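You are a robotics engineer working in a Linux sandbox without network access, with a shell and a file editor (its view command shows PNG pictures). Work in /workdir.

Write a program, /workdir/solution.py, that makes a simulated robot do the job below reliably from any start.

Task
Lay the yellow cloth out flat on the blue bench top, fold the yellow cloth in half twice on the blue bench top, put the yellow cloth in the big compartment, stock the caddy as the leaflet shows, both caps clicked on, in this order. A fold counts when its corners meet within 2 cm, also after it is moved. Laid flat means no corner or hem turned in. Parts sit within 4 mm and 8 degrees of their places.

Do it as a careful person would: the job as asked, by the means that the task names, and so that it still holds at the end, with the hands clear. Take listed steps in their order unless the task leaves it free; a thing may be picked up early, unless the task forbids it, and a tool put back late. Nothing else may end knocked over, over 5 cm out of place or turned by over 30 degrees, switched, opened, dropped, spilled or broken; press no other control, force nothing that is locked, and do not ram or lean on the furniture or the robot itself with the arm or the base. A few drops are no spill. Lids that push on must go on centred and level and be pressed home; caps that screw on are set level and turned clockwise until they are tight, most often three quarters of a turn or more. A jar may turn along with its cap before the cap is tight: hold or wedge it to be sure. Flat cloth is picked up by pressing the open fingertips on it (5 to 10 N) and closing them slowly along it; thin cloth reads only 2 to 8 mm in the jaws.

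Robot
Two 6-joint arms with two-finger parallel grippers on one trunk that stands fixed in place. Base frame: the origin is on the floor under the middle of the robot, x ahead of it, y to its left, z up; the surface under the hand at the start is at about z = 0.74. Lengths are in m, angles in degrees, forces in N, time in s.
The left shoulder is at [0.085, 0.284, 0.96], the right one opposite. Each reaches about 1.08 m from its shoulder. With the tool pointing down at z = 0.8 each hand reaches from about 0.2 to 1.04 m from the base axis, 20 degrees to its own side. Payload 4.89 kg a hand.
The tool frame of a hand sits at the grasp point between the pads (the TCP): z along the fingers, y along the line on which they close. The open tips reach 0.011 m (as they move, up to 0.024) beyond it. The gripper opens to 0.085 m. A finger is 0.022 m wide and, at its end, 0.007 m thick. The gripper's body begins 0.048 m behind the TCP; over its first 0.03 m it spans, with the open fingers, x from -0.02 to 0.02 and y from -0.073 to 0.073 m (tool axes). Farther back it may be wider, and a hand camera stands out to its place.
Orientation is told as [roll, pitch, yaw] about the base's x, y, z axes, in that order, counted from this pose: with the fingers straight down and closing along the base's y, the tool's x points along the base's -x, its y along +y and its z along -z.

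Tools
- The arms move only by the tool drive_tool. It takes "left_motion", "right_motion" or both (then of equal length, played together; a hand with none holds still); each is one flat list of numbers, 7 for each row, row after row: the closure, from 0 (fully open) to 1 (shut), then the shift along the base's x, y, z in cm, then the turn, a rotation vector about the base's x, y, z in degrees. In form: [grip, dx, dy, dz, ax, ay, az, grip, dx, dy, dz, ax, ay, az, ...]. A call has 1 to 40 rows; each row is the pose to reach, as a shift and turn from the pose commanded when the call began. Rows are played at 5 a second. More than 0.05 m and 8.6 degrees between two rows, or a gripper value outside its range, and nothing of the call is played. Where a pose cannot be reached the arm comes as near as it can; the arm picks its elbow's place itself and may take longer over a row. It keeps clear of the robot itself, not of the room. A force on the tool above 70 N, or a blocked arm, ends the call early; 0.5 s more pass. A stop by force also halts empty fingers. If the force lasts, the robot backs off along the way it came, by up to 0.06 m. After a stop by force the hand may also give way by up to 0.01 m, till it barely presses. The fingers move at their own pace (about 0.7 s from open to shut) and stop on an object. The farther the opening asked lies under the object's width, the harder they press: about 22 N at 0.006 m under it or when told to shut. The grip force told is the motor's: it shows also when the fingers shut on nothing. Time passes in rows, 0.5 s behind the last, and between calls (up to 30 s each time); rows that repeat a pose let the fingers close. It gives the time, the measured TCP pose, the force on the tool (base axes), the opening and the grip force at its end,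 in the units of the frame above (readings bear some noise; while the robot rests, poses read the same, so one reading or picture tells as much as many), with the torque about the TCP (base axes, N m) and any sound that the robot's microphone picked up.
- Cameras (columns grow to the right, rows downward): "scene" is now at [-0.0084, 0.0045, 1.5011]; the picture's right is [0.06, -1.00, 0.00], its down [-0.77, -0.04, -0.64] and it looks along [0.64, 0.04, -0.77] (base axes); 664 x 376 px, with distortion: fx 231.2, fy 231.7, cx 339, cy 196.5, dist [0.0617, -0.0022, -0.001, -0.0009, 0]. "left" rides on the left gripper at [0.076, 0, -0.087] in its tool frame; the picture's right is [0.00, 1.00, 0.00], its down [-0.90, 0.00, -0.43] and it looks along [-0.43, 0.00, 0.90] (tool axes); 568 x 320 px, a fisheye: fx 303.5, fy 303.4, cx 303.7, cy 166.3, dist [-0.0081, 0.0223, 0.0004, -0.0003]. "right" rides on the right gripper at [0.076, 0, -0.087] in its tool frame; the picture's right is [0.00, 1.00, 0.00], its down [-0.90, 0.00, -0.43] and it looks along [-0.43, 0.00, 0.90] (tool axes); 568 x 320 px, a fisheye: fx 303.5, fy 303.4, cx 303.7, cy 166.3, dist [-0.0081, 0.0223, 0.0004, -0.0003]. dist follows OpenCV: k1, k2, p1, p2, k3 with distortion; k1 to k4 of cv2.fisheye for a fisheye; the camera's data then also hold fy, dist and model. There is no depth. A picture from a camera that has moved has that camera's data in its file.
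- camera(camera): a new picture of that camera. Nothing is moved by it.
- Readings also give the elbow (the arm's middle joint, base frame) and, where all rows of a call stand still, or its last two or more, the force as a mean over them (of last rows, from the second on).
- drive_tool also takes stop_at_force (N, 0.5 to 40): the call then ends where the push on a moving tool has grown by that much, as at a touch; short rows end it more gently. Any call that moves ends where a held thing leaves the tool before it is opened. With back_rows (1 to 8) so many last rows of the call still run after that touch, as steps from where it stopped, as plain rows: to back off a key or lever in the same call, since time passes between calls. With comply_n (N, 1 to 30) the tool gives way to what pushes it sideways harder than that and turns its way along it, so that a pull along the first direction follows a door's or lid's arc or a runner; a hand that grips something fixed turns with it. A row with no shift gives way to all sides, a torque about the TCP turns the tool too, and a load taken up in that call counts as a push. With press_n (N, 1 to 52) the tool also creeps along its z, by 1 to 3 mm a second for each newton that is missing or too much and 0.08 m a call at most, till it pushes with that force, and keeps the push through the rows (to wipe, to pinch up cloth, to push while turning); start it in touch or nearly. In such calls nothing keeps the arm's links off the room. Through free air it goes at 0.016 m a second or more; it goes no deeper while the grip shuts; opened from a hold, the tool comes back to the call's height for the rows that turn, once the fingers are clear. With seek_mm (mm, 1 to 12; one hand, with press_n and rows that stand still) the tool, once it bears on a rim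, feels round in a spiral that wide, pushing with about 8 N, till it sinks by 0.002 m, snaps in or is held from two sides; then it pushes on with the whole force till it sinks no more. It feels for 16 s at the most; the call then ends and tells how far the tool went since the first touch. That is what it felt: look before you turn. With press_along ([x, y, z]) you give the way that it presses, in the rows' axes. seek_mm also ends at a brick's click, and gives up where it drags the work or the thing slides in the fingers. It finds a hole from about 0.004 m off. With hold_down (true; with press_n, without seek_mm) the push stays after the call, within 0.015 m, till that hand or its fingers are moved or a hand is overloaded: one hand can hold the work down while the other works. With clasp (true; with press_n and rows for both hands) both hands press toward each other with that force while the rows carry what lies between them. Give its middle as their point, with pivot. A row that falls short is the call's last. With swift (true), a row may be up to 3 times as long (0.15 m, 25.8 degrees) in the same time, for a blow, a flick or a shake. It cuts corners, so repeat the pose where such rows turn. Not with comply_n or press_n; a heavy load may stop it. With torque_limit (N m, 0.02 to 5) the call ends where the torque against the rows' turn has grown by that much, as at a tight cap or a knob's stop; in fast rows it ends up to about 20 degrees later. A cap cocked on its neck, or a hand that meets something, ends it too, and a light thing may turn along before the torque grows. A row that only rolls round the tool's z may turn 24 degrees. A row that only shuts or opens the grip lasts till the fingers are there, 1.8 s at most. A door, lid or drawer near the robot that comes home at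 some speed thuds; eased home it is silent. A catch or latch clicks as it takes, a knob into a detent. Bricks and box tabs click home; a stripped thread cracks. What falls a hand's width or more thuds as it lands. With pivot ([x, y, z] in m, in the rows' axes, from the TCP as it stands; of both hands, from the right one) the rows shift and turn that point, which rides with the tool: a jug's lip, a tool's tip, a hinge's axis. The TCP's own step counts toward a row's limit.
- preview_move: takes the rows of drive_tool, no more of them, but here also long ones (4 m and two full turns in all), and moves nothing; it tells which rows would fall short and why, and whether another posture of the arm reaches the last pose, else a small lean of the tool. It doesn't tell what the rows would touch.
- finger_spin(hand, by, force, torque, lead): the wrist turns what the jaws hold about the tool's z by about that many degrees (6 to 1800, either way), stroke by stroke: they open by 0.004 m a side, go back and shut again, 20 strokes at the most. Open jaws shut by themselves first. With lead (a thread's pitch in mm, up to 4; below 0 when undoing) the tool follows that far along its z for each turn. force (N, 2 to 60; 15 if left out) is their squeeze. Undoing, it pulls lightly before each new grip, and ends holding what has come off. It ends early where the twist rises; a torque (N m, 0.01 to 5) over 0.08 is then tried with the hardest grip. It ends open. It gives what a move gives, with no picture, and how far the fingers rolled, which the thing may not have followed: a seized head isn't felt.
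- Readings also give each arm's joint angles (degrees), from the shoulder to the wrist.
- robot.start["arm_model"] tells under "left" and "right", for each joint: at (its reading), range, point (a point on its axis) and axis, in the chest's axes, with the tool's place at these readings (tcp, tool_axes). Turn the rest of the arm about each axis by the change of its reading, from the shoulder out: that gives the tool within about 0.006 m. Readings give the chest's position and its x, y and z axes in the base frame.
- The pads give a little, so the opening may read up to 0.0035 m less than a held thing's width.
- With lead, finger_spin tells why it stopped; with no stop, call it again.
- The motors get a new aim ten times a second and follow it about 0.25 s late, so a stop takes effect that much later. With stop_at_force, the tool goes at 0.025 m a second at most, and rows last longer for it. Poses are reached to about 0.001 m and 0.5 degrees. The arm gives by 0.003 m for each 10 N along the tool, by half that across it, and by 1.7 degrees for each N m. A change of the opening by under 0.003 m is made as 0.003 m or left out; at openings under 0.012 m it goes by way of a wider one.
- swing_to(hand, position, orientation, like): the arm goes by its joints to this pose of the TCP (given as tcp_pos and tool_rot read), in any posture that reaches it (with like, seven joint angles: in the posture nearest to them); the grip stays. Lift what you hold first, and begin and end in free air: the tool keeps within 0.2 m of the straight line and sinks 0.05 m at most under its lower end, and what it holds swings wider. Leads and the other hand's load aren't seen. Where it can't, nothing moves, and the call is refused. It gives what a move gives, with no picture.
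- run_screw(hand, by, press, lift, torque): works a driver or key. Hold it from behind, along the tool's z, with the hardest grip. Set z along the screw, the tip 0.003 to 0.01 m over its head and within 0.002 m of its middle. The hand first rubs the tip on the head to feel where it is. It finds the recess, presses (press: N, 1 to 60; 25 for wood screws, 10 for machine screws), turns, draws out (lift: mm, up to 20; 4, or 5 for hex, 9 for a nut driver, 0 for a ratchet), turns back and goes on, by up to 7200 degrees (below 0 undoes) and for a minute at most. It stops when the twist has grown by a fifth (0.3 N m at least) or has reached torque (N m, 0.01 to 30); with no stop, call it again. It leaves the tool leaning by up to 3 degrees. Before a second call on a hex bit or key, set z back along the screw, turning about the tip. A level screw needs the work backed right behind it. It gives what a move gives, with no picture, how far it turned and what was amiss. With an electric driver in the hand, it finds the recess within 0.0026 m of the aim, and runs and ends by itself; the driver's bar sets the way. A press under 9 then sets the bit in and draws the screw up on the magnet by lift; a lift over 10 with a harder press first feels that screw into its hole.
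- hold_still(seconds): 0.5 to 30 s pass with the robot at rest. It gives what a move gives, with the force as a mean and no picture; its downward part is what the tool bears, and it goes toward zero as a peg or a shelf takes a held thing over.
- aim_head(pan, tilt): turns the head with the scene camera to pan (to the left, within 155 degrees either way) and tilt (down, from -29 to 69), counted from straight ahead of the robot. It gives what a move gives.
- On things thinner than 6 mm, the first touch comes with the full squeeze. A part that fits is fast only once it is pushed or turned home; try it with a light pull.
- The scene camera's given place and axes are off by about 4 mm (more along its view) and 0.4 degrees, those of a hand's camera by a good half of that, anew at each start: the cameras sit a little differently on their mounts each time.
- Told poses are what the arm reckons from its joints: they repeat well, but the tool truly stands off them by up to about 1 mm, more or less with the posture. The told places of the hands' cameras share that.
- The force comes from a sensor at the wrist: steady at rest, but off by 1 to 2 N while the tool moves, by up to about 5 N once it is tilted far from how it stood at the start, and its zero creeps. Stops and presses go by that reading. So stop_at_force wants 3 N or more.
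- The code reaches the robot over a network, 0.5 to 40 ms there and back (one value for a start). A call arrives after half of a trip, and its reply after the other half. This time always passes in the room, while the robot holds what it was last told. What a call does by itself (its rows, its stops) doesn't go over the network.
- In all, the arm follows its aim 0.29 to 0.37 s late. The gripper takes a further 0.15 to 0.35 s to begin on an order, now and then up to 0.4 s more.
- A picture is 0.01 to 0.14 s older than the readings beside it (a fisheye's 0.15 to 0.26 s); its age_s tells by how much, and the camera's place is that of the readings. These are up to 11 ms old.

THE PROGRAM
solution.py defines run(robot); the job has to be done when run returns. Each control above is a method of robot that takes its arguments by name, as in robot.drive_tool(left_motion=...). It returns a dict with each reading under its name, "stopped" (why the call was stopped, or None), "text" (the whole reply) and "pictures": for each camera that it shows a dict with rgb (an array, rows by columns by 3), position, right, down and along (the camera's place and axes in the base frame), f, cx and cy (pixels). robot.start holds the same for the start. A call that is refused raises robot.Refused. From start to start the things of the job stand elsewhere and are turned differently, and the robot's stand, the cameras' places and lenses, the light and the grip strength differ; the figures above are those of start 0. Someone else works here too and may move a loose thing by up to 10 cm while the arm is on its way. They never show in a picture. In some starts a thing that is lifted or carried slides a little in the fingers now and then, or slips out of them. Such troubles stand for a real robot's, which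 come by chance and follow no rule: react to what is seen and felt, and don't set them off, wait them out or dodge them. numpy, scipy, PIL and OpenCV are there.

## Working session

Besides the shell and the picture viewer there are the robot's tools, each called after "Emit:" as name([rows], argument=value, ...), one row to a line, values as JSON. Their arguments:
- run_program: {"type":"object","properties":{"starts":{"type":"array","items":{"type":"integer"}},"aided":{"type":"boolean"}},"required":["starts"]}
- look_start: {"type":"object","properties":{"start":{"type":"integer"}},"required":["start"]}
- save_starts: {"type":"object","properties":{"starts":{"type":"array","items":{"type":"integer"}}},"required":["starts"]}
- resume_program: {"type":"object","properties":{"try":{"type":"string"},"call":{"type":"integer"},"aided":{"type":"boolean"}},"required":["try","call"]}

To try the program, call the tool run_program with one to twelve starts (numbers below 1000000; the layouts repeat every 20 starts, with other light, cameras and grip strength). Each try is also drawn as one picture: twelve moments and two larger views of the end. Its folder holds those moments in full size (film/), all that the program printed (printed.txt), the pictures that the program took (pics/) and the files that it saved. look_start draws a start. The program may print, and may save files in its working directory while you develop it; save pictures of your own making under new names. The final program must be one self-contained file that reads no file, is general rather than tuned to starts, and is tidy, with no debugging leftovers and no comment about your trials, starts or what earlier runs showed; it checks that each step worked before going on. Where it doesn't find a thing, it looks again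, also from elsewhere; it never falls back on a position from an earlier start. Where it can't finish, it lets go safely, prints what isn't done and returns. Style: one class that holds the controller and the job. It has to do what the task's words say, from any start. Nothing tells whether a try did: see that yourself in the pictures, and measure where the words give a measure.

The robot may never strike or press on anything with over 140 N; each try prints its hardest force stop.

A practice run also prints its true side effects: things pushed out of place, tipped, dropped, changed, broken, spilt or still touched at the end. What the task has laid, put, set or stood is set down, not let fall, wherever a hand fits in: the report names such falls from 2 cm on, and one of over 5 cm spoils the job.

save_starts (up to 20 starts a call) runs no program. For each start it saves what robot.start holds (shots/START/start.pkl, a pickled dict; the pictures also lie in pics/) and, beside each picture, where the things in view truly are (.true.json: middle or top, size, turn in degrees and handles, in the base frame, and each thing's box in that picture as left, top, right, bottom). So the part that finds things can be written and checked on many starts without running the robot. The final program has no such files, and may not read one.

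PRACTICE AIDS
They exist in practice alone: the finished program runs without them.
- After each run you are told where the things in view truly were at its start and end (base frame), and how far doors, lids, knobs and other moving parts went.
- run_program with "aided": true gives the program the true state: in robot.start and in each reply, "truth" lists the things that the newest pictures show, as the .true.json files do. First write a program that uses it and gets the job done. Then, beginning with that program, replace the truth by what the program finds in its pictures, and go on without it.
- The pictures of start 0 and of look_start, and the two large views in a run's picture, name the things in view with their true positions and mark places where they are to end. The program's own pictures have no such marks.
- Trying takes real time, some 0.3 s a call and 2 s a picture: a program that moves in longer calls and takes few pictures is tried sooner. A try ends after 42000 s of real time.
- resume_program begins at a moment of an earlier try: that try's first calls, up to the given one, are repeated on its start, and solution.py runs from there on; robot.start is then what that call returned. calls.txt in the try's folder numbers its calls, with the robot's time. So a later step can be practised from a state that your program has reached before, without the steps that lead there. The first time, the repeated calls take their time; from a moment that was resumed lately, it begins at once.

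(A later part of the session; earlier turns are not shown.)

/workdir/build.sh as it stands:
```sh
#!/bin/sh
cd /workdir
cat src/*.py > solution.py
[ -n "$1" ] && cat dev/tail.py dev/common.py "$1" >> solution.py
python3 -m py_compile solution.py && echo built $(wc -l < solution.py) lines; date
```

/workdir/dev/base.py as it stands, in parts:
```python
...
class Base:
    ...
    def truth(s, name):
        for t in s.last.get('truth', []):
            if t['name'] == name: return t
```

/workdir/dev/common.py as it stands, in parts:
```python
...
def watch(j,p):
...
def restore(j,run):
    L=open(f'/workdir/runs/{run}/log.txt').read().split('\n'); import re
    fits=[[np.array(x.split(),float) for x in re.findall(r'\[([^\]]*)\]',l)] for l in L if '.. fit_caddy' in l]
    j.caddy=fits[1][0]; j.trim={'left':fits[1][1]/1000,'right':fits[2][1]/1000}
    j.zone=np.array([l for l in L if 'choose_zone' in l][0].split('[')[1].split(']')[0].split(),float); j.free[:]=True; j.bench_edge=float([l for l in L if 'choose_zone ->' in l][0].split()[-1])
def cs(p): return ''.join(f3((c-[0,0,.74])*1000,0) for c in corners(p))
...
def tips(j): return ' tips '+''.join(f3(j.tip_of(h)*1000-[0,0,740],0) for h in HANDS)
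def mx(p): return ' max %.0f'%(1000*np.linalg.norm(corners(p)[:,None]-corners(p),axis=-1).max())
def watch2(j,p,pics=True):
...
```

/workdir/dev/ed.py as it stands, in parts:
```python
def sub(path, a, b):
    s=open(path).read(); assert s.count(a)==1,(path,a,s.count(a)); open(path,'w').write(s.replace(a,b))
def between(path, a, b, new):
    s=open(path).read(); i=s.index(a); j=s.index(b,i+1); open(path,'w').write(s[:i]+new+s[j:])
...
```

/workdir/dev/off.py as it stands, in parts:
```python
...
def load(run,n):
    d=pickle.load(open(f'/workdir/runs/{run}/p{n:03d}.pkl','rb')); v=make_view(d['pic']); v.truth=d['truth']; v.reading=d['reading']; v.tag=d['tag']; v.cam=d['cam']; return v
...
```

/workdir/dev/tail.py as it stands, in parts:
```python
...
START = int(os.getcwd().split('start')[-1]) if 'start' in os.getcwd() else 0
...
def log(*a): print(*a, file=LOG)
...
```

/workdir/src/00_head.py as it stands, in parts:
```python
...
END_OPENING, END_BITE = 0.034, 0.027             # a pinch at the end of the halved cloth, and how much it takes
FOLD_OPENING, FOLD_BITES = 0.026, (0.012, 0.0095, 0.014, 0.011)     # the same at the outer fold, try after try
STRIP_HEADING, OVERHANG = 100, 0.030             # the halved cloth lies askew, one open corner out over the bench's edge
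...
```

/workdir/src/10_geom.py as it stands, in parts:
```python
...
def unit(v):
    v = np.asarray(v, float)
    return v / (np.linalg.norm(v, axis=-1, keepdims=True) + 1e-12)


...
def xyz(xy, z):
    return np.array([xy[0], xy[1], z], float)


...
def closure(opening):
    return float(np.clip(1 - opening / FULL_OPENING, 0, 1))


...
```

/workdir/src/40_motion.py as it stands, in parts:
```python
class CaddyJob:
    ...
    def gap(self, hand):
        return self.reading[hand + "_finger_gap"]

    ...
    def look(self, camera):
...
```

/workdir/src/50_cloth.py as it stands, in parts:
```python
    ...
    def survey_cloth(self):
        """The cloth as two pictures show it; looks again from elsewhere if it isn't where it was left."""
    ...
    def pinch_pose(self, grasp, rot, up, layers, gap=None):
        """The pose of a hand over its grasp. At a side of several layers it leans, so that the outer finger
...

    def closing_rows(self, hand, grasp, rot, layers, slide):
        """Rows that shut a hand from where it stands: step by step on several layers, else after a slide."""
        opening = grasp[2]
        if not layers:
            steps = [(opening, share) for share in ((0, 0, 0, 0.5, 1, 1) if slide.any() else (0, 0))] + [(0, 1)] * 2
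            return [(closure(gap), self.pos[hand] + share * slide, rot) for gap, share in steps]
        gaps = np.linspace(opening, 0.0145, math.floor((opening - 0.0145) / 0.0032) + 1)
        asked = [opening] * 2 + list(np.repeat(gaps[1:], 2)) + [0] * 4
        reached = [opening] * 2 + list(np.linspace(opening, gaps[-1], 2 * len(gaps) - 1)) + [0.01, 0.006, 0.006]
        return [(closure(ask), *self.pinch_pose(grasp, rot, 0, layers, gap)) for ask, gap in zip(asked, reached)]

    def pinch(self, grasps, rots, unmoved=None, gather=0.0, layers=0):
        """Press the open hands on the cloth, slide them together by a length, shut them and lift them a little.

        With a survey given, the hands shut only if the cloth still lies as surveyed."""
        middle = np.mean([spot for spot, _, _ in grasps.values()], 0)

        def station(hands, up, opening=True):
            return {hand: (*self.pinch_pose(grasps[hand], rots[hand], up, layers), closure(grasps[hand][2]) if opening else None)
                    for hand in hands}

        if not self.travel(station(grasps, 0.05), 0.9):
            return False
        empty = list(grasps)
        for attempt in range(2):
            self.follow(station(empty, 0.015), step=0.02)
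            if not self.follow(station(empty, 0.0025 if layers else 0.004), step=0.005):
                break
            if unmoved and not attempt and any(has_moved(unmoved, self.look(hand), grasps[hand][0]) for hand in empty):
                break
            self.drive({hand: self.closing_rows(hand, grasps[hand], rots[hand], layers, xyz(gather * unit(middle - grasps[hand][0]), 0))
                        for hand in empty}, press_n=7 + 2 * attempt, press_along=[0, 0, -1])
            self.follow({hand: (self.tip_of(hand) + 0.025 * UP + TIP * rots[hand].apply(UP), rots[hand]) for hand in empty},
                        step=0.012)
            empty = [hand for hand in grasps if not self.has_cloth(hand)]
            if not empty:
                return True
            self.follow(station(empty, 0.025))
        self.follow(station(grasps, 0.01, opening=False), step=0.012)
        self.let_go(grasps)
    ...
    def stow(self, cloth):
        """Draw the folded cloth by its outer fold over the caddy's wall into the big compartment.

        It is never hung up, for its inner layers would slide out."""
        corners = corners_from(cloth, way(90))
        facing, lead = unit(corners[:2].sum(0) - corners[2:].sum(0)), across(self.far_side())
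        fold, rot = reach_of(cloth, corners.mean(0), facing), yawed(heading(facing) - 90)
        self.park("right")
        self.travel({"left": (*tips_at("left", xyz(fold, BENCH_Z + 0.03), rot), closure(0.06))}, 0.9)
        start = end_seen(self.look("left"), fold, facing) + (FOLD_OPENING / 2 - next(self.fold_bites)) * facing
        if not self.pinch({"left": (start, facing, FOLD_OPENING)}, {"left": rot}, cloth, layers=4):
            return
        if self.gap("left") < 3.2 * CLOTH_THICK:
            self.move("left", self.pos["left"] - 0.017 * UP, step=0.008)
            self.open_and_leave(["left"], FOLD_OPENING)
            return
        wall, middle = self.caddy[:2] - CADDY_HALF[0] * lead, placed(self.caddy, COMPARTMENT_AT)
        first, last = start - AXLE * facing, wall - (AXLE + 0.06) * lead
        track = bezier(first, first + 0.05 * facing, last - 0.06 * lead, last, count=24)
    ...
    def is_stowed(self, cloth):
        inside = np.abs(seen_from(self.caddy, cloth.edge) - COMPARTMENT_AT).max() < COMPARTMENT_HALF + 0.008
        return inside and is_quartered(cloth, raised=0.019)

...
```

```bash
cd /workdir && cat src/40_motion* src/80_job* src/90_main* && cat dev/common.py dev/tail.py dev/x30.py dev/x27.py
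```

```text
class CaddyJob:
    """The controller of both arms and the job that they do."""

    def __init__(self, robot):
        self.robot = robot
        self.reading = robot.start
        self.pos, self.rot = {}, {}
        self.grip = {hand: closure(self.gap(hand)) if self.gap(hand) > 0.01 else 1.0 for hand in HANDS}
        for hand in HANDS:
            self.adopt_measured_pose(hand)
        self.clicks = 0
        self.trim = {hand: np.zeros(6) for hand in HANDS}
        self.white = None
        self.caddy = self.tray = None
        self.parts, self.stocked = {}, set()
        self.free_grid = make_grid((0.7, 0.0), (0.55, 0.8), 0.004)
        self.free = np.zeros(self.free_grid.shape, bool)
        self.zone = self.bench_edge = self.cloth_at = None
        self.laid_toward = np.zeros(2)
        self.fold_bites = itertools.cycle(FOLD_BITES)

    # ------------------------------------------------------------ readings

    def gap(self, hand):
        return self.reading[hand + "_finger_gap"]

    def force(self, hand):
        return np.array(self.reading[hand + "_wrist_force"], float)

    def measured(self, hand):
        return (np.array(self.reading[hand + "_tcp_pos"], float),
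                Rotation.from_euler("xyz", self.reading[hand + "_tool_rot"], degrees=True))

    def adopt_measured_pose(self, hand):
        """Take the commanded pose from the readings, allowing for how the arm gives under a push."""
        pos, self.rot[hand] = self.measured(hand)
        force, fingers = self.force(hand), self.rot[hand].apply(-UP)
        give = 0.00015 * (force + fingers * (force @ fingers))
        self.pos[hand] = pos - give if np.linalg.norm(force) > 2.5 else pos

    def look(self, camera):
        view = make_view(self.robot.camera(camera=camera)["pictures"][camera])
        if camera in HANDS:
            view = trimmed(view, self.trim[camera])
            view.valid = np.float32(~finger_shadow(view, *self.measured(camera), self.gap(camera)))
        if self.zone is None:
            top = cv2.GaussianBlur(from_above(view, self.free_grid), (0, 0), 0.6)
            self.free |= is_bench(top) | grown(cloth_mask(top, self.free_grid.step), 2)
        return view

    # ------------------------------------------------------------ moving

    def motion(self, hand, rows):
        return [float(number) for grip, pos, rot in rows
                for number in (grip, *(100 * (pos - self.pos[hand])), *(rot * self.rot[hand].inv()).as_rotvec(degrees=True))]

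    def drive(self, rows, **options):
        """Play rows of (closure, position, rotation) for one or both hands; tells if all were played."""
        count = max(map(len, rows.values()))
        for first in range(0, count, 40):
            motions = {}
            for hand, poses in rows.items():
                poses = (poses + poses[-1:] * count)[first:min(first + 40, count)]
                motions[hand + "_motion"] = self.motion(hand, poses)
                self.grip[hand], self.pos[hand], self.rot[hand] = poses[-1]
            self.reading = self.robot.drive_tool(**motions, **options)
            self.clicks += any(sound in str(self.reading.get("heard")) for sound in ("snap", "click"))
            cut_short = bool(self.reading["stopped"])
            for hand in rows:
                pos, rot = self.measured(hand)
                off, turned = dist(pos, self.pos[hand]), math.degrees((rot * self.rot[hand].inv()).magnitude())
                loaded = np.linalg.norm(self.force(hand)) > 2.5
                cut_short |= "press_n" not in options and (off > 0.008 + 0.01 * loaded or turned > 4)
                cut_short |= "approached as far as" in self.reading["text"]
                if cut_short or "press_n" in options or (not loaded and (off > 0.0015 or turned > 0.8)):
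                    self.adopt_measured_pose(hand)
            if cut_short:
                for hand in rows:
                    self.adopt_measured_pose(hand)
                return False
        return True

    def rows_through(self, stations, step=0.04):
        """Rows that lead the hands together through stations, each {hand: (position, rotation, closure)}."""
        now = {hand: (self.pos[hand], self.rot[hand], self.grip[hand]) for hand in set().union(*stations)}
        rows = {hand: [] for hand in now}
        for station in stations:
            goal = {hand: tuple(old if new is None else new
                                for old, new in itertools.zip_longest(now[hand], station.get(hand, ())))
                    for hand in now}
            turn = {hand: (goal[hand][1] * now[hand][1].inv()).as_rotvec(degrees=True) for hand in now}
            count = max(math.ceil(max(dist(goal[hand][0], now[hand][0]) / step, np.linalg.norm(turn[hand]) / 8, 0.5))
                        for hand in now)
            for hand, share in itertools.product(now, np.arange(1, count + 1) / count):
                rows[hand].append((goal[hand][2], now[hand][0] + share * (goal[hand][0] - now[hand][0]),
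                                   Rotation.from_rotvec(share * turn[hand], degrees=True) * now[hand][1]))
            now = goal
        return rows

    def follow(self, *stations, step=0.04, **options):
        """Lead the hands through stations; tells if they got to the last one."""
        return self.drive(self.rows_through(stations, step), **options)

    def move(self, hand, pos=None, rot=None, grip=None, **options):
        return self.follow({hand: (pos, rot, grip)}, **options)

    def route(self, goals, height):
        """Stations that take the hands up to a safe height, across and down to {hand: (position, rotation, closure)}."""
        stations = [{} for _ in range(4)]
        for hand, (pos, rot, *grip) in goals.items():
            ends = [(xyz(p, max(p[2], height)), r) for p, r in ((self.pos[hand], self.rot[hand]), (pos, rot))]
            yaws = [wrap(yaw_of(r) - arm_heading(hand, p)) + arm_heading(hand, p) for p, r in ends]
            leans = [(yawed(-yaw) * r).as_rotvec() for yaw, (_, r) in zip(yaws, ends)]
            for station, share in zip(stations, np.linspace(0, 1, 4)):
                place, yaw, lean = ((1 - share) * a + share * b for a, b in ((ends[0][0], ends[1][0]), yaws, leans))
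                turn = within_reach(hand, place, yawed(yaw) * Rotation.from_rotvec(lean))
                station[hand] = (place, turn, *grip) if share else (place, turn)
        return stations + [goals, goals]

    def can_follow(self, stations):
        """Tells if the arms can pass through stations without meeting each other or the body."""
        motions = {hand + "_motion": self.motion(hand, [(0.5, *station[hand][:2]) for station in stations]) for hand in stations[0]}
        return "fall short" not in self.robot.preview_move(**motions)["text"]

    def draw_back(self, hand, height):
        """Bring a hand a little toward its own shoulder, away from the other one and from the end of its reach."""
        home = xyz(ARM_BASE[hand][:2] + [0.4, 0.0], max(self.pos[hand][2], height))
        self.move(hand, self.pos[hand] + 0.02 * UP + 0.02 * unit(home - self.pos[hand]))
        self.move(hand, xyz(self.pos[hand], home[2]))
        self.move(hand, self.pos[hand] + min(0.15, dist(home, self.pos[hand])) * unit(home - self.pos[hand]))

    def travel(self, goals, height):
        """Take the hands to their goals over a safe height; where they are held up, draw back and try again."""
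        if self.follow(*self.route(goals, height)):
            return True
        for hand in HANDS:
            self.draw_back(hand, height)
        return all(self.follow(*self.route({hand: goal}, height)) for hand, goal in goals.items())

    # ------------------------------------------------------------ the job

    def park(self, *hands):
        self.travel({hand: (xyz((0.42, 0.6 * SIDE[hand]), 1.05), yawed(0), 0.0) for hand in hands}, 0.95)

    def get_ready(self):
        """Find the things of the job and calibrate the hands' cameras; tells if the caddy was measured."""
        self.cloth_at = self.search_cloth()
        if not any(self.find_caddy() and self.calibrate("left") for _ in range(3)):
            return False
        self.find_parts(list(PARTS))
        self.park("left")
        self.calibrate("right")
        return True

    def stock_caddy(self):
        """Stock the caddy in the leaflet's order; gives the names of the parts that didn't get to their places."""
        self.park("right")
        self.find_caddy()
        self.find_parts(list(PARTS))
        return [name for name in PARTS if not self.stock(name)]

    def run(self):
        undone = ["finding the caddy, and all that follows"]
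        try:
            if self.get_ready():
                undone = ["folding and stowing the cloth", "stocking the caddy"]
                if self.put_cloth_away():
                    undone.pop(0)
                undone[-1:] = ["stocking the " + name for name in self.stock_caddy()]
            self.park(*HANDS)
        except self.robot.Refused as refusal:
            print("A call was refused:", refusal)
        print("Not done: " + "; ".join(undone) if undone else "The job is done.")


def run(robot):
    CaddyJob(robot).run()
TN={'tube cap':'swab tube cap'}
def st(p,n):
    t=p.truth.get(TN.get(n,n))
    return f"{n}: {f3(np.array(t['centre'])*1000,0)} z{t['foot_top_z']} tilt {t['tilt']}" if t else n+' ?'
def spy(name, fmt=lambda r: ''):
    f=globals()[name]
    def g(*a,**k):
        t0=time.process_time(); r=f(*a,**k); log('   ..',name,fmt(r),'%.1fs'%(time.process_time()-t0)); return r
    globals()[name]=g
def spym(j,name,fmt=str):
    f=getattr(j,name)
    def g(*a,**k):
        r=f(*a,**k); log('  >',name,*[x for x in a if isinstance(x,str)],'->',fmt(r)); return r
    setattr(j,name,g)
def spread(p):
    if 'yellow cloth' not in p.truth: return ''
    C=corners(p); D=np.linalg.norm(C[:,None]-C[None],axis=-1); return f3(D[np.triu_indices(4,1)]*1000,0)+' z'+f3((C[:,2]-.74)*1000,0)+' open %.2f'%p.truth['yellow cloth']['lies_open']
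def near(p,q):
    if 'yellow cloth' not in p.truth: return f3(q*1000,0)
    d=np.linalg.norm(corners(p)[:,:2]-q,axis=1); return 'c%d+%.0f'%(d.argmin(),d.min()*1000)
def watch(j,p):
    def sv(c):
        if c is None: return None
        q=c.quad
        return '%.2f '%c.spread+('' if q is None else f3(q.sides*1000,0)+' wavy %.1f blunt %.1f '%(q.wavy*1000,q.blunt.max()*1000))+'| '+spread(p)
    spym(j,'survey_cloth',sv)
    spym(j,'choose_hold',lambda r:r and ' '.join(near(p,g[0])+'(%.0f)'%yaw_of(r[1][h]) for h,g in r[0].items())+(' whole' if r[3] else '')+(' far' if r[2][0]>0 else ' near'))
    spym(j,'pinch',lambda r:f'{r} {j.gap("left")*1000:.1f} {j.gap("right")*1000:.1f}')
    spym(j,'pull_taut',lambda r:'%.3f'%dist(j.tip_of('left'),j.tip_of('right')))
    spym(j,'lay_down',lambda r:f'{r} {j.gap("left")*1000:.1f} {j.gap("right")*1000:.1f}')
    spym(j,'choose_zone',lambda r:f3(j.zone)+' edge %.3f'%j.bench_edge)
    for n in ('shake_out','fold_once','fold_again','stow','lower_in','in_place','click_on','put_back','find_parts','carry_over','calibrate','find_caddy'): spym(j,n)
    for n in ('pick_up','take_aim'): spym(j,n,lambda r:None if r is None else f3(r*1000,1))
    spy('fit_caddy',lambda r:f3(r[0],4)+f3(r[1]*1000,1)+'%.2f'%r[2]); spy('has_moved',str)
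    spym(j,'iron_corner',lambda r:'')
def restore(j,run):
    L=open(f'/workdir/runs/{run}/log.txt').read().split('\n'); import re
    fits=[[np.array(x.split(),float) for x in re.findall(r'\[([^\]]*)\]',l)] for l in L if '.. fit_caddy' in l]
    j.caddy=fits[1][0]; j.trim={'left':fits[1][1]/1000,'right':fits[2][1]/1000}
    j.zone=np.array([l for l in L if 'choose_zone' in l][0].split('[')[1].split(']')[0].split(),float); j.free[:]=True; j.bench_edge=float([l for l in L if 'choose_zone ->' in l][0].split()[-1])
def cs(p): return ''.join(f3((c-[0,0,.74])*1000,0) for c in corners(p))
def p_edge(run): return pickle.load(open(f'/workdir/runs/{run}/p034.pkl','rb'))['truth']['blue bench top']['top'][0]-0.392
def tips(j): return ' tips '+''.join(f3(j.tip_of(h)*1000-[0,0,740],0) for h in HANDS)
def mx(p): return ' max %.0f'%(1000*np.linalg.norm(corners(p)[:,None]-corners(p),axis=-1).max())
def watch2(j,p,pics=True):
    G=lambda:f'{j.gap("left")*1e3:.1f} {j.gap("right")*1e3:.1f} '
    spym(j,'feel_edge',lambda r:'RES edge %.1f'%(1000*(j.bench_edge-p.truth['blue bench top']['top'][0]+.39)) if 'blue bench top' in p.truth else j.bench_edge)
    spym(j,'can_follow'); spy('end_seen',lambda r:f3(r,4)); sc=j.scoop; ol=j.open_and_leave; ca=j.carry
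    def scoop(hem):
        log('RES hem',f3(hem*1000,0),'over',f3(np.sort(j.bench_edge-corners(p)[:,0])[2:]*1000,0)); r=sc(hem); log('RES scoop',r,G(),cs(p),tips(j))
        if pics: j.look('right')
        return r
    def leave(hands,o,on=(0,0)):
        if np.any(on) or j.tip_of('left')[1]>j.zone[1]+.3: log('RES held',G(),cs(p),mx(p),tips(j))
        if pics and np.any(on) and on[1]<-.01: j.look('left'); j.look('right')
        return ol(hands,o,on)
    def carry(*a,**k):
        if sys._getframe(1).f_code.co_name in('fold_again','stow'):
            log('RES lift',G(),cs(p),tips(j))
            if pics: j.look('left')
        return ca(*a,**k)
    j.scoop=scoop; j.open_and_leave=leave; j.carry=carry


# ================= DEV ONLY =================
import os, time, sys, pickle, traceback
START = int(os.getcwd().split('start')[-1]) if 'start' in os.getcwd() else 0
LOG = open('log.txt', 'w', buffering=1) if 'runs' in os.getcwd() else sys.stdout
def log(*a): print(*a, file=LOG)
def f3(v, n=3): return '[' + ' '.join(f'{x:.{n}f}' for x in np.ravel(v)) + ']'
class Proxy:
    def __init__(s, r):
        s.r = r; s.start = r.start; s.Refused = r.Refused; s.n = 0; s.truth = {}; s.keep(r.start); s.t0 = time.time(); s.npic = 0; s.last = None; s.lc = ''; s.show = True
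    def keep(s, rep):
        for t in rep.get('truth', []) or []: s.truth[t['name']] = t
    def cloth(s):
        t = s.truth.get('yellow cloth')
        if not t: return ''
        c = np.array(t['own_corners']); c[:, 2] -= 0.74
        return 'cloth ' + ''.join(f3(x * 1000, 0) for x in c) + f" open {t['lies_open']} top {1000*(t['top_z']-.74):.0f}"
    def __getattr__(s, name):
        def call(**kw):
            rep = getattr(s.r, name)(**kw); s.n += 1; s.keep(rep)
            who = sys._getframe(1); names = []
            while who:
                if who.f_code.co_name not in ('drive', 'follow', 'move', 'run', '<module>', 'look', '<listcomp>', '<genexpr>', 'exp', 'g', 'travel', 'carry') and 'solution' in who.f_code.co_filename: names.append(who.f_code.co_name)
                who = who.f_back
            tag = '<'.join(names[:2])
            if name == 'camera':
                s.npic += 1
                pickle.dump(dict(pic=rep['pictures'][kw['camera']], cam=kw['camera'], truth=dict(s.truth), tag=tag, reading=getattr(s,'last',None)), open(f'p{s.n:03d}.pkl', 'wb'))
                log(f'#{s.n} camera {kw["camera"]} {tag}')
            elif 't' in rep:
                s.last = {k: v for k, v in rep.items() if k not in ('pictures', 'truth', 'text')}
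                hs = [h for h in HANDS if h + '_motion' in kw or kw.get('hand') == h] or list(HANDS)
                extra = [f'{k}: {str(v)[:110]}' for k, v in rep.items() if k not in s.start and k not in ('truth', 'pictures') and 'joints allow' not in k and 'mean force' not in k]
                log(f'#{s.n} t{rep["t"]} {tag}', *[f'{h[0].upper()}{f3(rep[h+"_tcp_pos"],4)}{f3(rep[h+"_tool_rot"],0)} F{f3(rep[h+"_wrist_force"],1)} T{f3(rep[h+"_ft_torque"],2)} g{1000*rep[h+"_finger_gap"]:.1f}/{rep[h+"_grasp_force"]:.0f}' for h in hs],
                    ('STOP ' + rep['stopped'][:90]) if rep['stopped'] else '', *extra)
                c = s.cloth()
                if c != getattr(s, 'lc', '') and getattr(s,'show',True): log('      ', c)
                s.lc = c
            return rep
        return call
def run(robot):
    p = Proxy(robot); job = CaddyJob(p)
    try: exp(job, p)
    except Exception: log(traceback.format_exc()); print(traceback.format_exc()[-90:])
    log('wall', round(time.time() - p.t0))
RUN = int(os.path.basename(os.getcwd())[:3]) if 'runs' in os.getcwd() else 0
def corners(p): return np.array(p.truth['yellow cloth']['own_corners'])
def pinch2(j, G, opening, press=7, slow=0, h=0.83):
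    j.travel({k:(xyz(at,BENCH_Z+TIP+0.015),yawed(y),closure(opening)) for k,(at,y) in G.items()},h)
    j.follow({k:(xyz(at,BENCH_Z+TIP+0.003-0.011*(opening/0.085)**2.5),) for k,(at,y) in G.items()},step=0.005)
    seq=[opening,opening]+(list(np.arange(opening-slow,0.0135,-slow)) if slow else [])+[0,0]
    j.drive({k:[(closure(o),j.pos[k],j.rot[k]) for o in seq] for k in G},press_n=press)
def exp(j, p):
    p.show=False; watch(j,p); watch2(j,p)
    wo=j.work_on
    def work(c,step,*a):
        r=wo(c,step,*a); log('RES',r is not None,cs(p),mx(p)); return r
    j.work_on=work; sk=j.stock
    def stock(n):
        r=sk(n); log('RES',r,st(p,n)); return r
    j.stock=stock; lf=j.lay_flat
    def lay():
        r=lf(); log('RES flat' if r else 'RES notflat',spread(p)); return r
    j.lay_flat=lay; ch=j.choose_hold
    def hold(*a):
        if time.time()-p.t0>5400: raise SystemError('too long')
        return ch(*a)
    j.choose_hold=hold
    j.run()
def pv(j,p,stations):
    return p.r.preview_move(**{h+'_motion':j.motion(h,[(.5,*s[h][:2]) for s in stations]) for h in stations[0]})['text'][:130].replace('would fall short','').replace('the arm would meet','')
def exp(j, p):
    p.show=False; restore(j,'040_start%d'%START); watch(j,p); watch2(j,p)
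    p.truth['blue bench top']=pickle.load(open('/workdir/runs/040_start%d/p002.pkl'%START,'rb'))['truth']['blue bench top']
    j.cloth_at=j.zone,CLOTH+.03; j.bench_edge=p.truth['blue bench top']['top'][0]-.3993; c=j.survey_cloth()
    for e in (.28,.275,.27): R=[scoop_pose(t,SCOOP_OPENING) for t in scoop_path(np.array([e-SCOOP_TRACK,-.15]))]; log('RES pv',e,pv(j,p,[{'right':r} for r in R]))
    dr=j.drive
    def drive(rows,**k):
        if 'press_n' in k and list(rows)==['left']: j.look('left'); log('RES before',cs(p),tips(j)); r=dr(rows,**k); j.look('left'); return r
        return dr(rows,**k)
    j.drive=drive
    for step,ok in ((j.fold_once,is_halved),(j.fold_again,is_quartered),(j.stow,j.is_stowed)):
        step(c); c=j.survey_cloth(); log('RES',ok(c),cs(p),mx(p))
        if not ok(c): break
```

```bash
cd /workdir && for s in 121:188 107:189 109:213 110:194; do n=${s#*:}; r=${s%:*}; echo == $r; grep -A12 "^#$n " runs/051_start$r/log.txt | cut -c1-210 | head -14; sed -n "$((n-1)),$((n+1))p" runs/051_start$r/calls.txt | cut -c1-120; done; python3 dev/e18.py 048 051
```

```text
== 121
#188 camera right view_cloth<survey_cloth
  > survey_cloth -> 0.27 [155 152 149 149] wavy 1.9 blunt 6.9 | [8 13 9 12 2 12] z[1 1 12 2] open 0.27
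RES True [303 -490 1][300 -483 1][305 -483 12][299 -482 2]  max 13
#189 t419.3 park<stow R[0.4204 -0.6003 1.0496][-0 -0 -0] F[0.2 0.2 -0.5] T[0.00 0.03 0.00] g85.3/0 
#190 t423.3 stow<work_on L[0.3459 -0.3237 0.7941][0 0 9] F[0.5 0.0 0.2] T[0.00 0.08 0.00] g60.3/0 
#191 camera left stow<work_on
   .. end_seen [0.3469 -0.3276] 0.0s
#192 t426.1 pinch<stow L[0.3459 -0.3211 0.8146][-12 -0 9] F[0.5 -0.1 0.1] T[0.04 0.08 -0.03] g26.4/0 
#193 t427.1 pinch<stow L[0.3461 -0.3218 0.7804][-12 -0 9] F[0.5 0.0 0.1] T[0.02 0.06 0.00] g26.4/0 
#194 t428.4 pinch<stow L[0.3459 -0.3218 0.7675][-12 -0 9] F[-0.4 -0.3 0.4] T[0.07 -0.05 0.01] g26.4/0 
#195 camera left pinch<stow
   .. has_moved False 0.0s
#196 t431.7 pinch<stow L[0.3480 -0.3311 0.7674][-12 -0 9] F[0.0 2.8 7.6] T[-0.06 0.00 -0.02] g0.0/23 
187 415.3 s drive_tool
188 415.3 s camera
189 419.3 s drive_tool
== 107
#189 camera right view_cloth<survey_cloth
  > survey_cloth -> 0.26 [153 150 148 149] wavy 1.5 blunt 2.7 | [8 10 10 11 10 2] z[10 11 1 2] open 0.26
RES True [403 -496 10][407 -489 11][404 -491 1][403 -490 2]  max 11
#190 t419.5 park<stow R[0.4195 -0.5999 1.0500][-0 0 0] F[0.6 0.6 -0.6] T[-0.07 0.10 0.00] g85.1/0 
#191 t423.5 stow<work_on L[0.4627 -0.3416 0.7935][0 0 4] F[-0.1 0.2 0.1] T[-0.02 -0.01 -0.01] g60.5/0 
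#192 camera left stow<work_on
   .. end_seen [0.4629 -0.3414] 0.0s
#193 t426.2 pinch<stow L[0.4625 -0.3368 0.8148][-12 0 4] F[-0.2 -0.1 0.4] T[0.01 -0.02 0.01] g26.2/0 
#194 t427.2 pinch<stow L[0.4625 -0.3359 0.7793][-12 0 4] F[-0.3 -0.7 -0.6] T[0.09 -0.01 0.02] g26.2/0 
#195 t428.5 pinch<stow L[0.4629 -0.3364 0.7681][-12 0 4] F[-0.4 -0.2 1.2] T[0.01 -0.01 0.04] g26.2/0 
#196 camera left pinch<stow
   .. has_moved False 0.0s
#197 t431.9 pinch<stow L[0.4638 -0.3452 0.7692][-12 0 4] F[0.4 1.8 6.8] T[0.05 0.11 0.02] g0.0/21 
188 415.6 s drive_tool
189 415.6 s camera
190 419.5 s drive_tool
== 109
#213 camera right view_cloth<survey_cloth
  > survey_cloth -> 0.26 [150 153 152 149] wavy 1.7 blunt 5.3 | [12 16 8 7 8 13] z[2 9 15 2] open 0.26
RES True [403 -501 2][396 -495 9][398 -493 15][400 -494 2]  max 16
#214 t454.7 park<stow R[0.4207 -0.6001 1.0503][-0 -0 -0] F[0.5 1.2 -0.5] T[-0.18 0.06 0.02] g85.2/0 
#215 t458.7 stow<work_on L[0.4574 -0.3421 0.7948][0 0 5] F[1.2 -1.1 1.0] T[0.16 0.18 0.02] g60.4/0 
#216 camera left stow<work_on
   .. end_seen [0.4574 -0.3450] 0.0s
#217 t461.3 pinch<stow L[0.4575 -0.3390 0.8154][-11 -0 5] F[1.2 -1.1 0.7] T[0.16 0.17 -0.01] g26.4/0 
#218 t462.3 pinch<stow L[0.4571 -0.3387 0.7804][-11 -0 5] F[1.6 -0.6 0.8] T[0.08 0.24 -0.02] g26.4/0 
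#219 t463.5 pinch<stow L[0.4576 -0.3392 0.7689][-11 -0 5] F[1.1 -1.5 1.3] T[0.19 0.17 -0.01] g26.4/0 
#220 camera left pinch<stow
   .. has_moved False 0.0s
#221 t466.9 pinch<stow L[0.4577 -0.3486 0.7688][-12 0 5] F[1.3 1.2 7.4] T[0.09 0.17 -0.02] g0.0/21 
212 450.8 s drive_tool
213 450.8 s camera
214 454.7 s drive_tool
== 110
#194 camera right view_cloth<survey_cloth
  > survey_cloth -> 0.26 [151 147 150 152] wavy 1.4 blunt 3.4 | [13 11 2 6 12 9] z[15 4 5 14] open 0.26
RES True [299 -384 15][294 -380 4][295 -386 5][297 -385 14]  max 13
#195 t434.4 park<stow R[0.4202 -0.6007 1.0498][0 0 0] F[-0.4 0.6 -0.5] T[-0.10 -0.05 0.00] g85.3/0 
#196 t438.5 stow<work_on L[0.3474 -0.2265 0.7938][-0 0 8] F[0.4 -0.5 0.7] T[0.06 0.04 0.03] g60.0/0 
#197 camera left stow<work_on
   .. end_seen [0.3485 -0.2307] 0.0s
#198 t441.1 pinch<stow L[0.3472 -0.2252 0.8155][-12 0 8] F[0.9 -0.6 1.0] T[0.10 0.12 0.00] g26.0/0 
#199 t442.1 pinch<stow L[0.3473 -0.2254 0.7808][-12 0 8] F[0.5 -0.9 0.5] T[0.15 0.05 0.03] g26.0/0 
#200 t443.3 pinch<stow L[0.3472 -0.2253 0.7682][-12 0 8] F[0.7 -0.8 1.9] T[0.13 0.08 0.02] g26.0/0 
#201 camera left pinch<stow
   .. has_moved False 0.0s
#202 t447.1 pinch<stow L[0.3491 -0.2343 0.7683][-12 0 8] F[-0.2 2.1 6.6] T[-0.03 0.00 0.03] g0.0/17 
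193 430.6 s drive_tool
194 430.6 s camera
195 434.4 s drive_tool
100 129 10.4 2.4 B0 (  7,  0)( -7, -0) T0 (289,  4)(300, -4) | B ( 13,  4)(  0,  5) T (  2,  5)( -2, -1) z [1 4 5 7] 17
102 157 2.5 2.5 B0 ( -2,  0)(  2, -0) T0 (293, -0)(292,  0) | B (  0,  1)(  3, -1) T (  2,  3)(  9,  3) z [1 4 6 9] 12
103 258 2.4 2.4 B0 ( -2, -1)(  2,  1) T0 (297, -0)(295,  0) | B ( -1, -6)( -0, -5) T (  4,  2)(  9, -2) z [ 5  5 12 12] 14
 93 174 2.3 2.9 B0 (  3,  0)( -3, -0) T0 (292,  2)(297, -2) | B (  9,  4)(  4,  4) T (  1,  1)( -2, -2) z [1 6 8 8] 15
 95 149 2.3 2.3 B0 ( -2, -0)(  2,  0) T0 (299, -1)(296,  1) | B ( -3,  1)(  0,  4) T ( -6,  0)(  1,  0) z [1 2 4 6] 7
 97 141 2.3 3.3 B0 (  1,  1)( -1, -1) T0 (289,  1)(294, -1) | B (  4, -1)(  2, -1) T ( 11, -3)(  6, -1) z [ 1  2 16 20] 19
 98 204 2.1 2.7 B0 (  2,  2)( -2, -2) T0 (290,  5)(296, -5) | B (  9,  5)(  0,  3) T (  3,  6)(  2, -0) z [ 4 11 11 16] 15
 99 113 10.3 2.4 B0 (  4,  1)( -4, -1) T0 (293,  1)(298, -1) | B ( 11,  3)(  2,  2) T (  4,  8)(  0,  2) z [1 3 7 7] 12
104 115 2.5 2.5 B0 (  3,  1)( -3, -1) T0 (291,  1)(296, -1) | B ( 15, 13)(  9, 13) T (  4,  8)(  1,  1) z [ 2  5 15 13] 21
105 161 2.7 2.4 B0 ( -3, -1)(  3,  1) T0 (296,  0)(291, -0) | B (  3, -1)(  7,  3) T (  7, 11)( 14,  8) z [3 6 8 9] 15
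105 440 2.4 2.4 B0 (  3,  1)( -3, -1) T0 (293,  2)(297, -2) | B (  6, -1)(  2, -2) T (  7, -0)(  9, -2) z [ 2  4  6 16] 14
106 222 2.1 2.4 B0 (  7,  0)( -7, -0) T0 (287,  2)(298, -2) | B (  7, -3)( -4, -4) T (  7,  5)(  4,  2) z [ 1  6 13 13] 15
106 532 2.4 2.7 B0 ( -3,  7)(  3, -7) T0 (293,  2)(291, -2) | B ( -1,  3)(  3, -1) T (  7, 13)( 15, 10) z [ 5 14 14 15] 20
107 189 2.9 2.6 B0 (  0,  0)(  0,  0) T0 (295, -0)(293,  0) | B ( -0, -1)(  1, -0) T ( -5,  1)(  1, -4) z [ 1  2 10 11] 11
107 463 2.6 2.6 B0 (  2,  0)( -2, -0) T0 (292,  2)(294, -2) | B (  9,  9)(  6, 10) T ( -3,  7)( -3,  1) z [ 2  4 13 18] 21
108 213 2.3 2.9 B0 ( -0,  6)(  0, -6) T0 (294,  4)(290, -4) | B (  9,  9)(  8, -1) T ( -5, 10)(  5,  8) z [ 1  2  2 14] 17
108 491 2.3 2.9 B0 ( -1,  0)(  1, -0) T0 (292,  5)(280, -5) | B ( -0,  2)(  2,  2) T ( -5,  7)( 13, -3) z [ 1  3  7 16] 23
109 213 2.4 2.4 B0 ( -4, -1)(  4,  1) T0 (293, -3)(291,  3) | B ( -1,  1)(  6,  3) T (  7,  4)(  6,  7) z [ 2  2 15  9] 16
110 194 2.4 2.7 B0 (  4,  0)( -4, -0) T0 (288,  2)(296, -2) | B (  9,  7)(  3,  7) T (  4,  4)(  4,  2) z [ 4  5 14 15] 13
110 505 2.4 2.7 B0 (  1,  1)( -1, -1) T0 (296,  0)(293, -0) | B ( -2, -0)( -4, -2) T ( -2,  5)(  8,  5) z [ 1  2 11 12] 17
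111 207 4.3 2.4 B0 (  2,  1)( -2, -1) T0 (288,  0)(292, -0) | B (  9,  7)(  6,  6) T (  6,  6)(  6,  4) z [ 1  9 11 18] 18
112 144 2.5 2.9 B0 (  2,  0)( -2, -0) T0 (291, -1)(297,  1) | B ( 10, 10)(  5, 11) T (  2,  7)( -4, -8) z [ 2  7 14 11] 25
118 154 1.4 2.5 B0 (  3,  1)( -3, -1) T0 (293,  2)(298, -2) | B (  8,  5)(  4,  3) T ( -2, -2)(  2, -5) z [ 1  2  8 12] 16
121 188 2.0 2.3 B0 (  3,  2)( -3, -2) T0 (283,  4)(302, -4) | B (  9,  2)(  2, -0) T ( 11,  2)(  9, -3) z [ 1  1  2 12] 13
121 415 2.3 2.3 B0 ( -3, -9)(  3,  9) T0 (296, -5)(290,  5) | B ( -6,  1)(  2, 15) T ( 10, 18)( 10, 20) z [ 1  8 15  8] 28
```

```bash
cd /workdir
cat > /tmp/e.py <<'E'
exec(open('/workdir/dev/ed.py').read())
between(C,"    def closing_rows(","    def pinch(",'''    def closing_rows(self, hand, grasp, rot, layers, slide):
        """Rows that slide a hand from where it stands and shut it, step by step on several layers."""
        opening, shares = grasp[2], (0, 0, 0, 0.5, 1, 1) if slide.any() else (0, 0)
        rows = [(closure(opening), self.pos[hand] + share * slide, self.rot[hand]) for share in shares]
        if not layers:
            return rows + [(1.0, *rows[-1][1:])] * 2
        gaps = np.linspace(opening, 0.0145, math.floor((opening - 0.0145) / 0.0032) + 1)
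        asked = list(np.repeat(gaps[1:], 2)) + [0] * 4
        reached = list(np.linspace(opening, gaps[-1], 2 * len(gaps) - 1)) + [0.01, 0.006, 0.006]
        grasp = grasp[0] + slide[:2], *grasp[1:]
        return rows + [(closure(ask), *self.pinch_pose(grasp, rot, 0, layers, gap)) for ask, gap in zip(asked, reached)]

''')
sub(C,'''    def pinch(self, grasps, rots, unmoved=None, gather=0.0, layers=0):
        """Press the open hands on the cloth, slide them together by a length, shut them and lift them a little.

        With a survey given, the hands shut only if the cloth still lies as surveyed."""
        middle = np.mean([spot for spot, _, _ in grasps.values()], 0)
''','''    def pinch(self, grasps, rots, unmoved=None, gather=0.0, layers=0):
        """Press the open hands on the cloth, slide them inward by a length, shut them and lift them a little.

        With a survey given, the hands shut only if the cloth still lies as surveyed."""
        middle = np.mean([spot for spot, _, _ in grasps.values()], 0)
        slides = {hand: xyz(gather * (-outward if layers else unit(middle - spot)), 0) for hand, (spot, outward, _) in grasps.items()}
''')
sub(C,'''            self.drive({hand: self.closing_rows(hand, grasps[hand], rots[hand], layers, xyz(gather * unit(middle - grasps[hand][0]), 0))
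                        for hand in empty}, press_n=7 + 2 * attempt, press_along=[0, 0, -1])''','''            self.drive({hand: self.closing_rows(hand, grasps[hand], rots[hand], layers, slides[hand]) for hand in empty},
                       press_n=7 + 2 * attempt, press_along=[0, 0, -1])''')
sub(C,'''cloth, layers=4):''','''cloth, FOLD_DRAW, layers=2):''')
sub(H,'''FOLD_OPENING, FOLD_BITES = 0.026, (0.012, 0.0095, 0.014, 0.011)     # the same at the outer fold, try after try''','''FOLD_OPENING, FOLD_BITES = 0.028, (0.015, 0.013, 0.017, 0.011)      # the same at the outer fold, try after try
FOLD_DRAW = 0.004                                # drawing the top layer back by so much raises that fold off the bench''')
E
python3 /tmp/e.py; cat dev/ed.py; cat dev/jaw2.py
cat > dev/x31.py <<'E'
def exp(j, p):
    p.show=False; restore(j,'051_start%d'%START); watch(j,p); watch2(j,p)
    P=pickle.load(open(sorted(__import__('glob').glob('/workdir/runs/051_start%d/p0*.pkl'%START))[0],'rb'))
    j.cloth_at=np.array([j.bench_edge+.07,j.zone[1]-.1]),.2; c=j.survey_cloth()
    dr=j.drive
    def drive(rows,**k):
        if 'press_n' in k and list(rows)==['left']:
            log('RES before',cs(p),tips(j))
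            if SPLIT:
                dr({'left':rows['left'][:6]},hold_down=True,**k); j.look('left'); log('RES drawn',cs(p),tips(j),p.truth['yellow cloth']['top_z'])
                rows={'left':rows['left'][5:]}
            r=dr(rows,**k); j.look('left'); log('RES shut',j.gap('left'),cs(p),tips(j)); return r
        return dr(rows,**k)
    j.drive=drive
    j.stow(c); c=j.survey_cloth(); log('RES',j.is_stowed(c),cs(p),mx(p))
SPLIT=True
E
./build.sh dev/x31.py
```

```text
def sub(path, a, b):
    s=open(path).read(); assert s.count(a)==1,(path,a,s.count(a)); open(path,'w').write(s.replace(a,b))
def between(path, a, b, new):
    s=open(path).read(); i=s.index(a); j=s.index(b,i+1); open(path,'w').write(s[:i]+new+s[j:])
H,G,V,M,C,K,J=('/workdir/src/'+f for f in ('00_head.py','10_geom.py','20_clothvis.py','40_motion.py','50_cloth.py','60_stock.py','80_job.py'))
# jaw2.py RUN tag1 tag2 : hand pictures whose tag holds these words, one row a start
exec(open('/workdir/dev/off.py').read())
rows=[]; Z=float(os.environ.get('Z',1.3)); W,H=int(os.environ.get('W',230)),int(os.environ.get('H',150))
for d in sorted(glob.glob(f'/workdir/runs/{sys.argv[1]}_*')):
    run=os.path.basename(d); row=[]
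    if os.environ.get('ONLY') and run.split('start')[1] not in os.environ['ONLY'].split(): continue
    ns=[int(l.split()[0][1:]) for l in open(d+'/log.txt') if ' camera ' in l and any(t in l for t in sys.argv[2:])]
    for n in ns:
        v=load(run,n); r=v.reading; h=v.cam
        pos=np.array(r[h+'_tcp_pos']); rot=Rotation.from_euler('xyz',r[h+'_tool_rot'],degrees=True)
        c=project(v,(pos+rot.apply([-0.011,0,-.012]))[None])[0]
        im=cv2.getRectSubPix(bgr(v.rgb),(W,H),(float(c[0]),float(c[1])-15)); im=cv2.resize(im,None,fx=Z,fy=Z,interpolation=cv2.INTER_CUBIC)
        cv2.putText(im,f'{run[9:]} {h[0]}{n} g{1000*r[h+"_finger_gap"]:.1f}',(2,12),0,.45,(255,255,255),1); row.append(im)
    if row: rows.append(row)
M=max(map(len,rows)); cv2.imwrite('/workdir/tmp/a.png',np.vstack([np.hstack(r+[r[0]*0]*(M-len(r))) for r in rows]))
built 1944 lines
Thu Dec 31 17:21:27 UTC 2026
```

Emit:
resume_program(try="051_start107", call=189, aided=true)

```text
start 107: the program ran to its end; ended at 469 s after 34 calls; force stops 0; side effects: none; picture: runs/052_start107/film.png
truly, at the start (base frame, m): yellow cloth middle [0.619, -0.31, 0.76], its own corners [[0.517, -0.328, 0.741], [0.61, -0.303, 0.741], [0.72, -0.212, 0.741], [0.568, -0.352, 0.767]], 19% lying open; blue bench top top [0.78, 0.17, 0.74], turned -90.0 degrees; big compartment top [0.639, 0.164, 0.748], turned -86.0 degrees; cleaning caddy middle [0.644, 0.105, 0.756], turned -86.0 degrees; spray bottle middle [0.404, 0.121, 0.79], turned -128.0 degrees; dust puffer middle [0.468, 0.142, 0.8], turned -90.0 degrees; gel pot middle [0.468, -0.046, 0.766], turned -90.0 degrees; key brush middle [0.474, 0.072, 0.785], turned 29.0 degrees; swab tube middle [0.455, 0.195, 0.783],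 turned -55.0 degrees; spray cap middle [0.425, 0.293, 0.752], turned 72.0 degrees; swab tube cap middle [0.468, 0.007, 0.752], turned -90.0 degrees; caddy leaflet middle [0.906, 0.078, 0.873], turned -85.0 degrees; stock tray middle [0.468, 0.1, 0.746], turned -90.0 degrees
truly, at the end (base frame, m): yellow cloth middle [0.466, -0.418, 0.744], its own corners [[0.403, -0.497, 0.75], [0.406, -0.489, 0.751], [0.404, -0.491, 0.741], [0.403, -0.491, 0.742]], 26% lying open; blue bench top top [0.78, 0.17, 0.74], turned -90.0 degrees; big compartment top [0.639, 0.164, 0.748], turned -86.0 degrees; cleaning caddy middle [0.644, 0.105, 0.756], turned -86.0 degrees; spray bottle middle [0.404, 0.121, 0.79], turned -128.0 degrees; dust puffer middle [0.468, 0.142, 0.8], turned -90.0 degrees; gel pot middle [0.468, -0.046, 0.766], turned -90.0 degrees; key brush middle [0.474, 0.072, 0.785], turned 29.0 degrees; swab tube middle [0.455, 0.195, 0.783], turned -55.0 degrees; spray cap middle [0.425, 0.293, 0.752], turned 72.0 degrees; swab tube cap middle [0.468, 0.007, 0.752], turned -90.0 degrees; stock tray middle [0.468, 0.1, 0.746], turned -90.0 degrees
```

```bash
cd /workdir && cut -c1-200 runs/052_start107/log.txt | tail -45; Z=1.8 python3 dev/jaw2.py 052 pinch drive stow
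```

```text
#4 camera right view_cloth<survey_cloth
#5 t422.4 view_cloth<survey_cloth R[0.5225 -0.5202 0.9585][-0 26 -90] F[0.1 1.1 -1.2] T[-0.07 -0.01 0.01] g85.1/0 
#6 camera right view_cloth<survey_cloth
  > survey_cloth -> 0.26 [153 151 148 149] wavy 1.7 blunt 2.9 | [8 10 10 11 10 2] z[10 11 1 2] open 0.26
#7 t426.5 park<stow R[0.4199 -0.5999 1.0503][-0 -0 0] F[0.0 0.3 0.1] T[-0.03 0.01 0.00] g85.1/0 
#8 t431.1 stow L[0.4635 -0.3406 0.7944][0 -0 4] F[0.1 -0.2 0.3] T[0.07 0.02 -0.01] g60.5/0 
#9 camera left stow
   .. end_seen [0.4630 -0.3412] 0.0s
#10 t433.8 pinch<stow L[0.4631 -0.3397 0.8147][-5 -0 4] F[0.0 0.0 -0.5] T[0.01 0.00 0.00] g28.5/0 
#11 t434.9 pinch<stow L[0.4637 -0.3401 0.7799][-5 -0 4] F[-0.1 -0.1 -0.3] T[0.02 0.00 0.01] g28.5/0 
#12 t436.1 pinch<stow L[0.4636 -0.3399 0.7688][-5 -0 4] F[0.6 -0.2 2.5] T[0.00 0.10 0.00] g28.5/0 
#13 camera left pinch<stow
   .. has_moved False 0.0s
RES before [403 -496 10][407 -489 11][404 -491 1][403 -490 2]  tips [463 -342 3][420 -600 286]
#14 t438.0 pinch<stow L[0.4641 -0.3445 0.7676][-6 -0 4] F[-0.5 0.4 5.2] T[-0.07 0.01 -0.01] g29.1/1  left_still pressing with: 7
#15 camera left pinch<stow
RES drawn [403 -496 10][407 -489 11][404 -491 1][403 -490 2]  tips [464 -347 2][420 -600 286] 0.761
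#16 t446.2 pinch<stow L[0.4638 -0.3544 0.7695][-6 0 4] F[0.0 2.0 7.4] T[0.09 0.00 0.00] g4.8/4 
#17 camera left pinch<stow
RES shut 0.0048 [403 -497 10][407 -490 10][404 -491 1][403 -491 2]  tips [464 -357 3][420 -600 286]
#18 t447.4 pinch<stow L[0.4634 -0.3571 0.7905][0 -0 4] F[0.0 0.2 -0.1] T[-0.02 0.03 0.00] g0.0/21 STOP stopped in row 3 (left hand): the held thing left the tool; the commanded pose is now the  stoppe
#19 t448.9 pinch<stow L[0.4632 -0.3400 0.7896][-5 -0 4] F[0.1 -0.1 -0.5] T[0.01 0.01 -0.03] g28.2/0 
#20 t449.7 pinch<stow L[0.4634 -0.3402 0.7799][-5 -0 4] F[0.3 -0.3 -0.5] T[0.07 0.03 0.03] g28.2/0 
#21 t451.0 pinch<stow L[0.4631 -0.3401 0.7681][-5 -0 4] F[0.1 0.0 3.0] T[-0.03 0.03 -0.01] g28.2/0 
RES before [403 -497 10][407 -490 10][404 -491 1][403 -491 2]  tips [463 -342 3][420 -600 286]
#22 t452.8 pinch<stow L[0.4636 -0.3449 0.7662][-6 -0 4] F[-0.3 -0.2 6.7] T[-0.07 -0.07 0.02] g29.1/1  left_still pressing with: 9
#23 camera left pinch<stow
RES drawn [403 -497 10][407 -490 10][404 -491 1][403 -491 2]  tips [464 -347 0][420 -600 286] 0.761
#24 t456.5 pinch<stow L[0.4643 -0.3542 0.7694][-6 0 4] F[-0.4 2.6 9.0] T[0.02 -0.02 -0.02] g0.0/21 
#25 camera left pinch<stow
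RES shut 0.0 [403 -497 10][406 -489 11][404 -492 1][403 -491 2]  tips [465 -357 3][420 -600 286]
#26 t457.7 pinch<stow L[0.4638 -0.3563 0.7890][0 0 5] F[0.0 0.1 -0.1] T[0.00 0.02 -0.01] g0.0/21 
#27 t459.2 pinch<stow L[0.4631 -0.3398 0.7893][-6 -0 4] F[-0.1 -1.1 -0.4] T[0.15 -0.01 -0.02] g28.2/0 
#28 t460.3 pinch<stow L[0.4630 -0.3397 0.7748][-6 -0 4] F[-0.5 -0.1 0.1] T[0.02 -0.04 0.01] g28.2/0 
#29 t461.5 open_and_leave<leave L[0.4629 -0.3397 0.7747][-6 -0 4] F[-0.6 -0.2 0.4] T[0.04 -0.06 0.01] g40.0/0 
#30 t463.1 open_and_leave<leave L[0.4630 -0.3399 0.8346][-6 -0 4] F[-0.4 0.0 -0.3] T[-0.01 -0.04 0.00] g40.0/0 
  > pinch -> False 40.0 85.1
  > stow -> None
#31 t467.0 view_cloth<survey_cloth L[0.4498 0.0297 1.0497][-0 -0 0] F[-0.7 0.5 0.5] T[-0.06 -0.10 0.00] g85.1/0 R[0.4171 -0.5204 0.9590][-0 25 -90] F[0.7 1.9 -1.1] T[-0.16 0.07 0.06] g85.1/0 
#32 camera right view_cloth<survey_cloth
#33 t468.9 view_cloth<survey_cloth R[0.5228 -0.5205 0.9589][-0 25 -90] F[0.6 1.3 -1.1] T[-0.11 0.07 0.04] g85.1/0 
#34 camera right view_cloth<survey_cloth
  > survey_cloth -> 0.26 [152 150 147 147] wavy 1.3 blunt 2.9 | [9 11 10 10 10 1] z[10 11 1 2] open 0.26
RES False [403 -497 10][406 -489 11][404 -491 1][403 -491 2]  max 11
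wall 271
```

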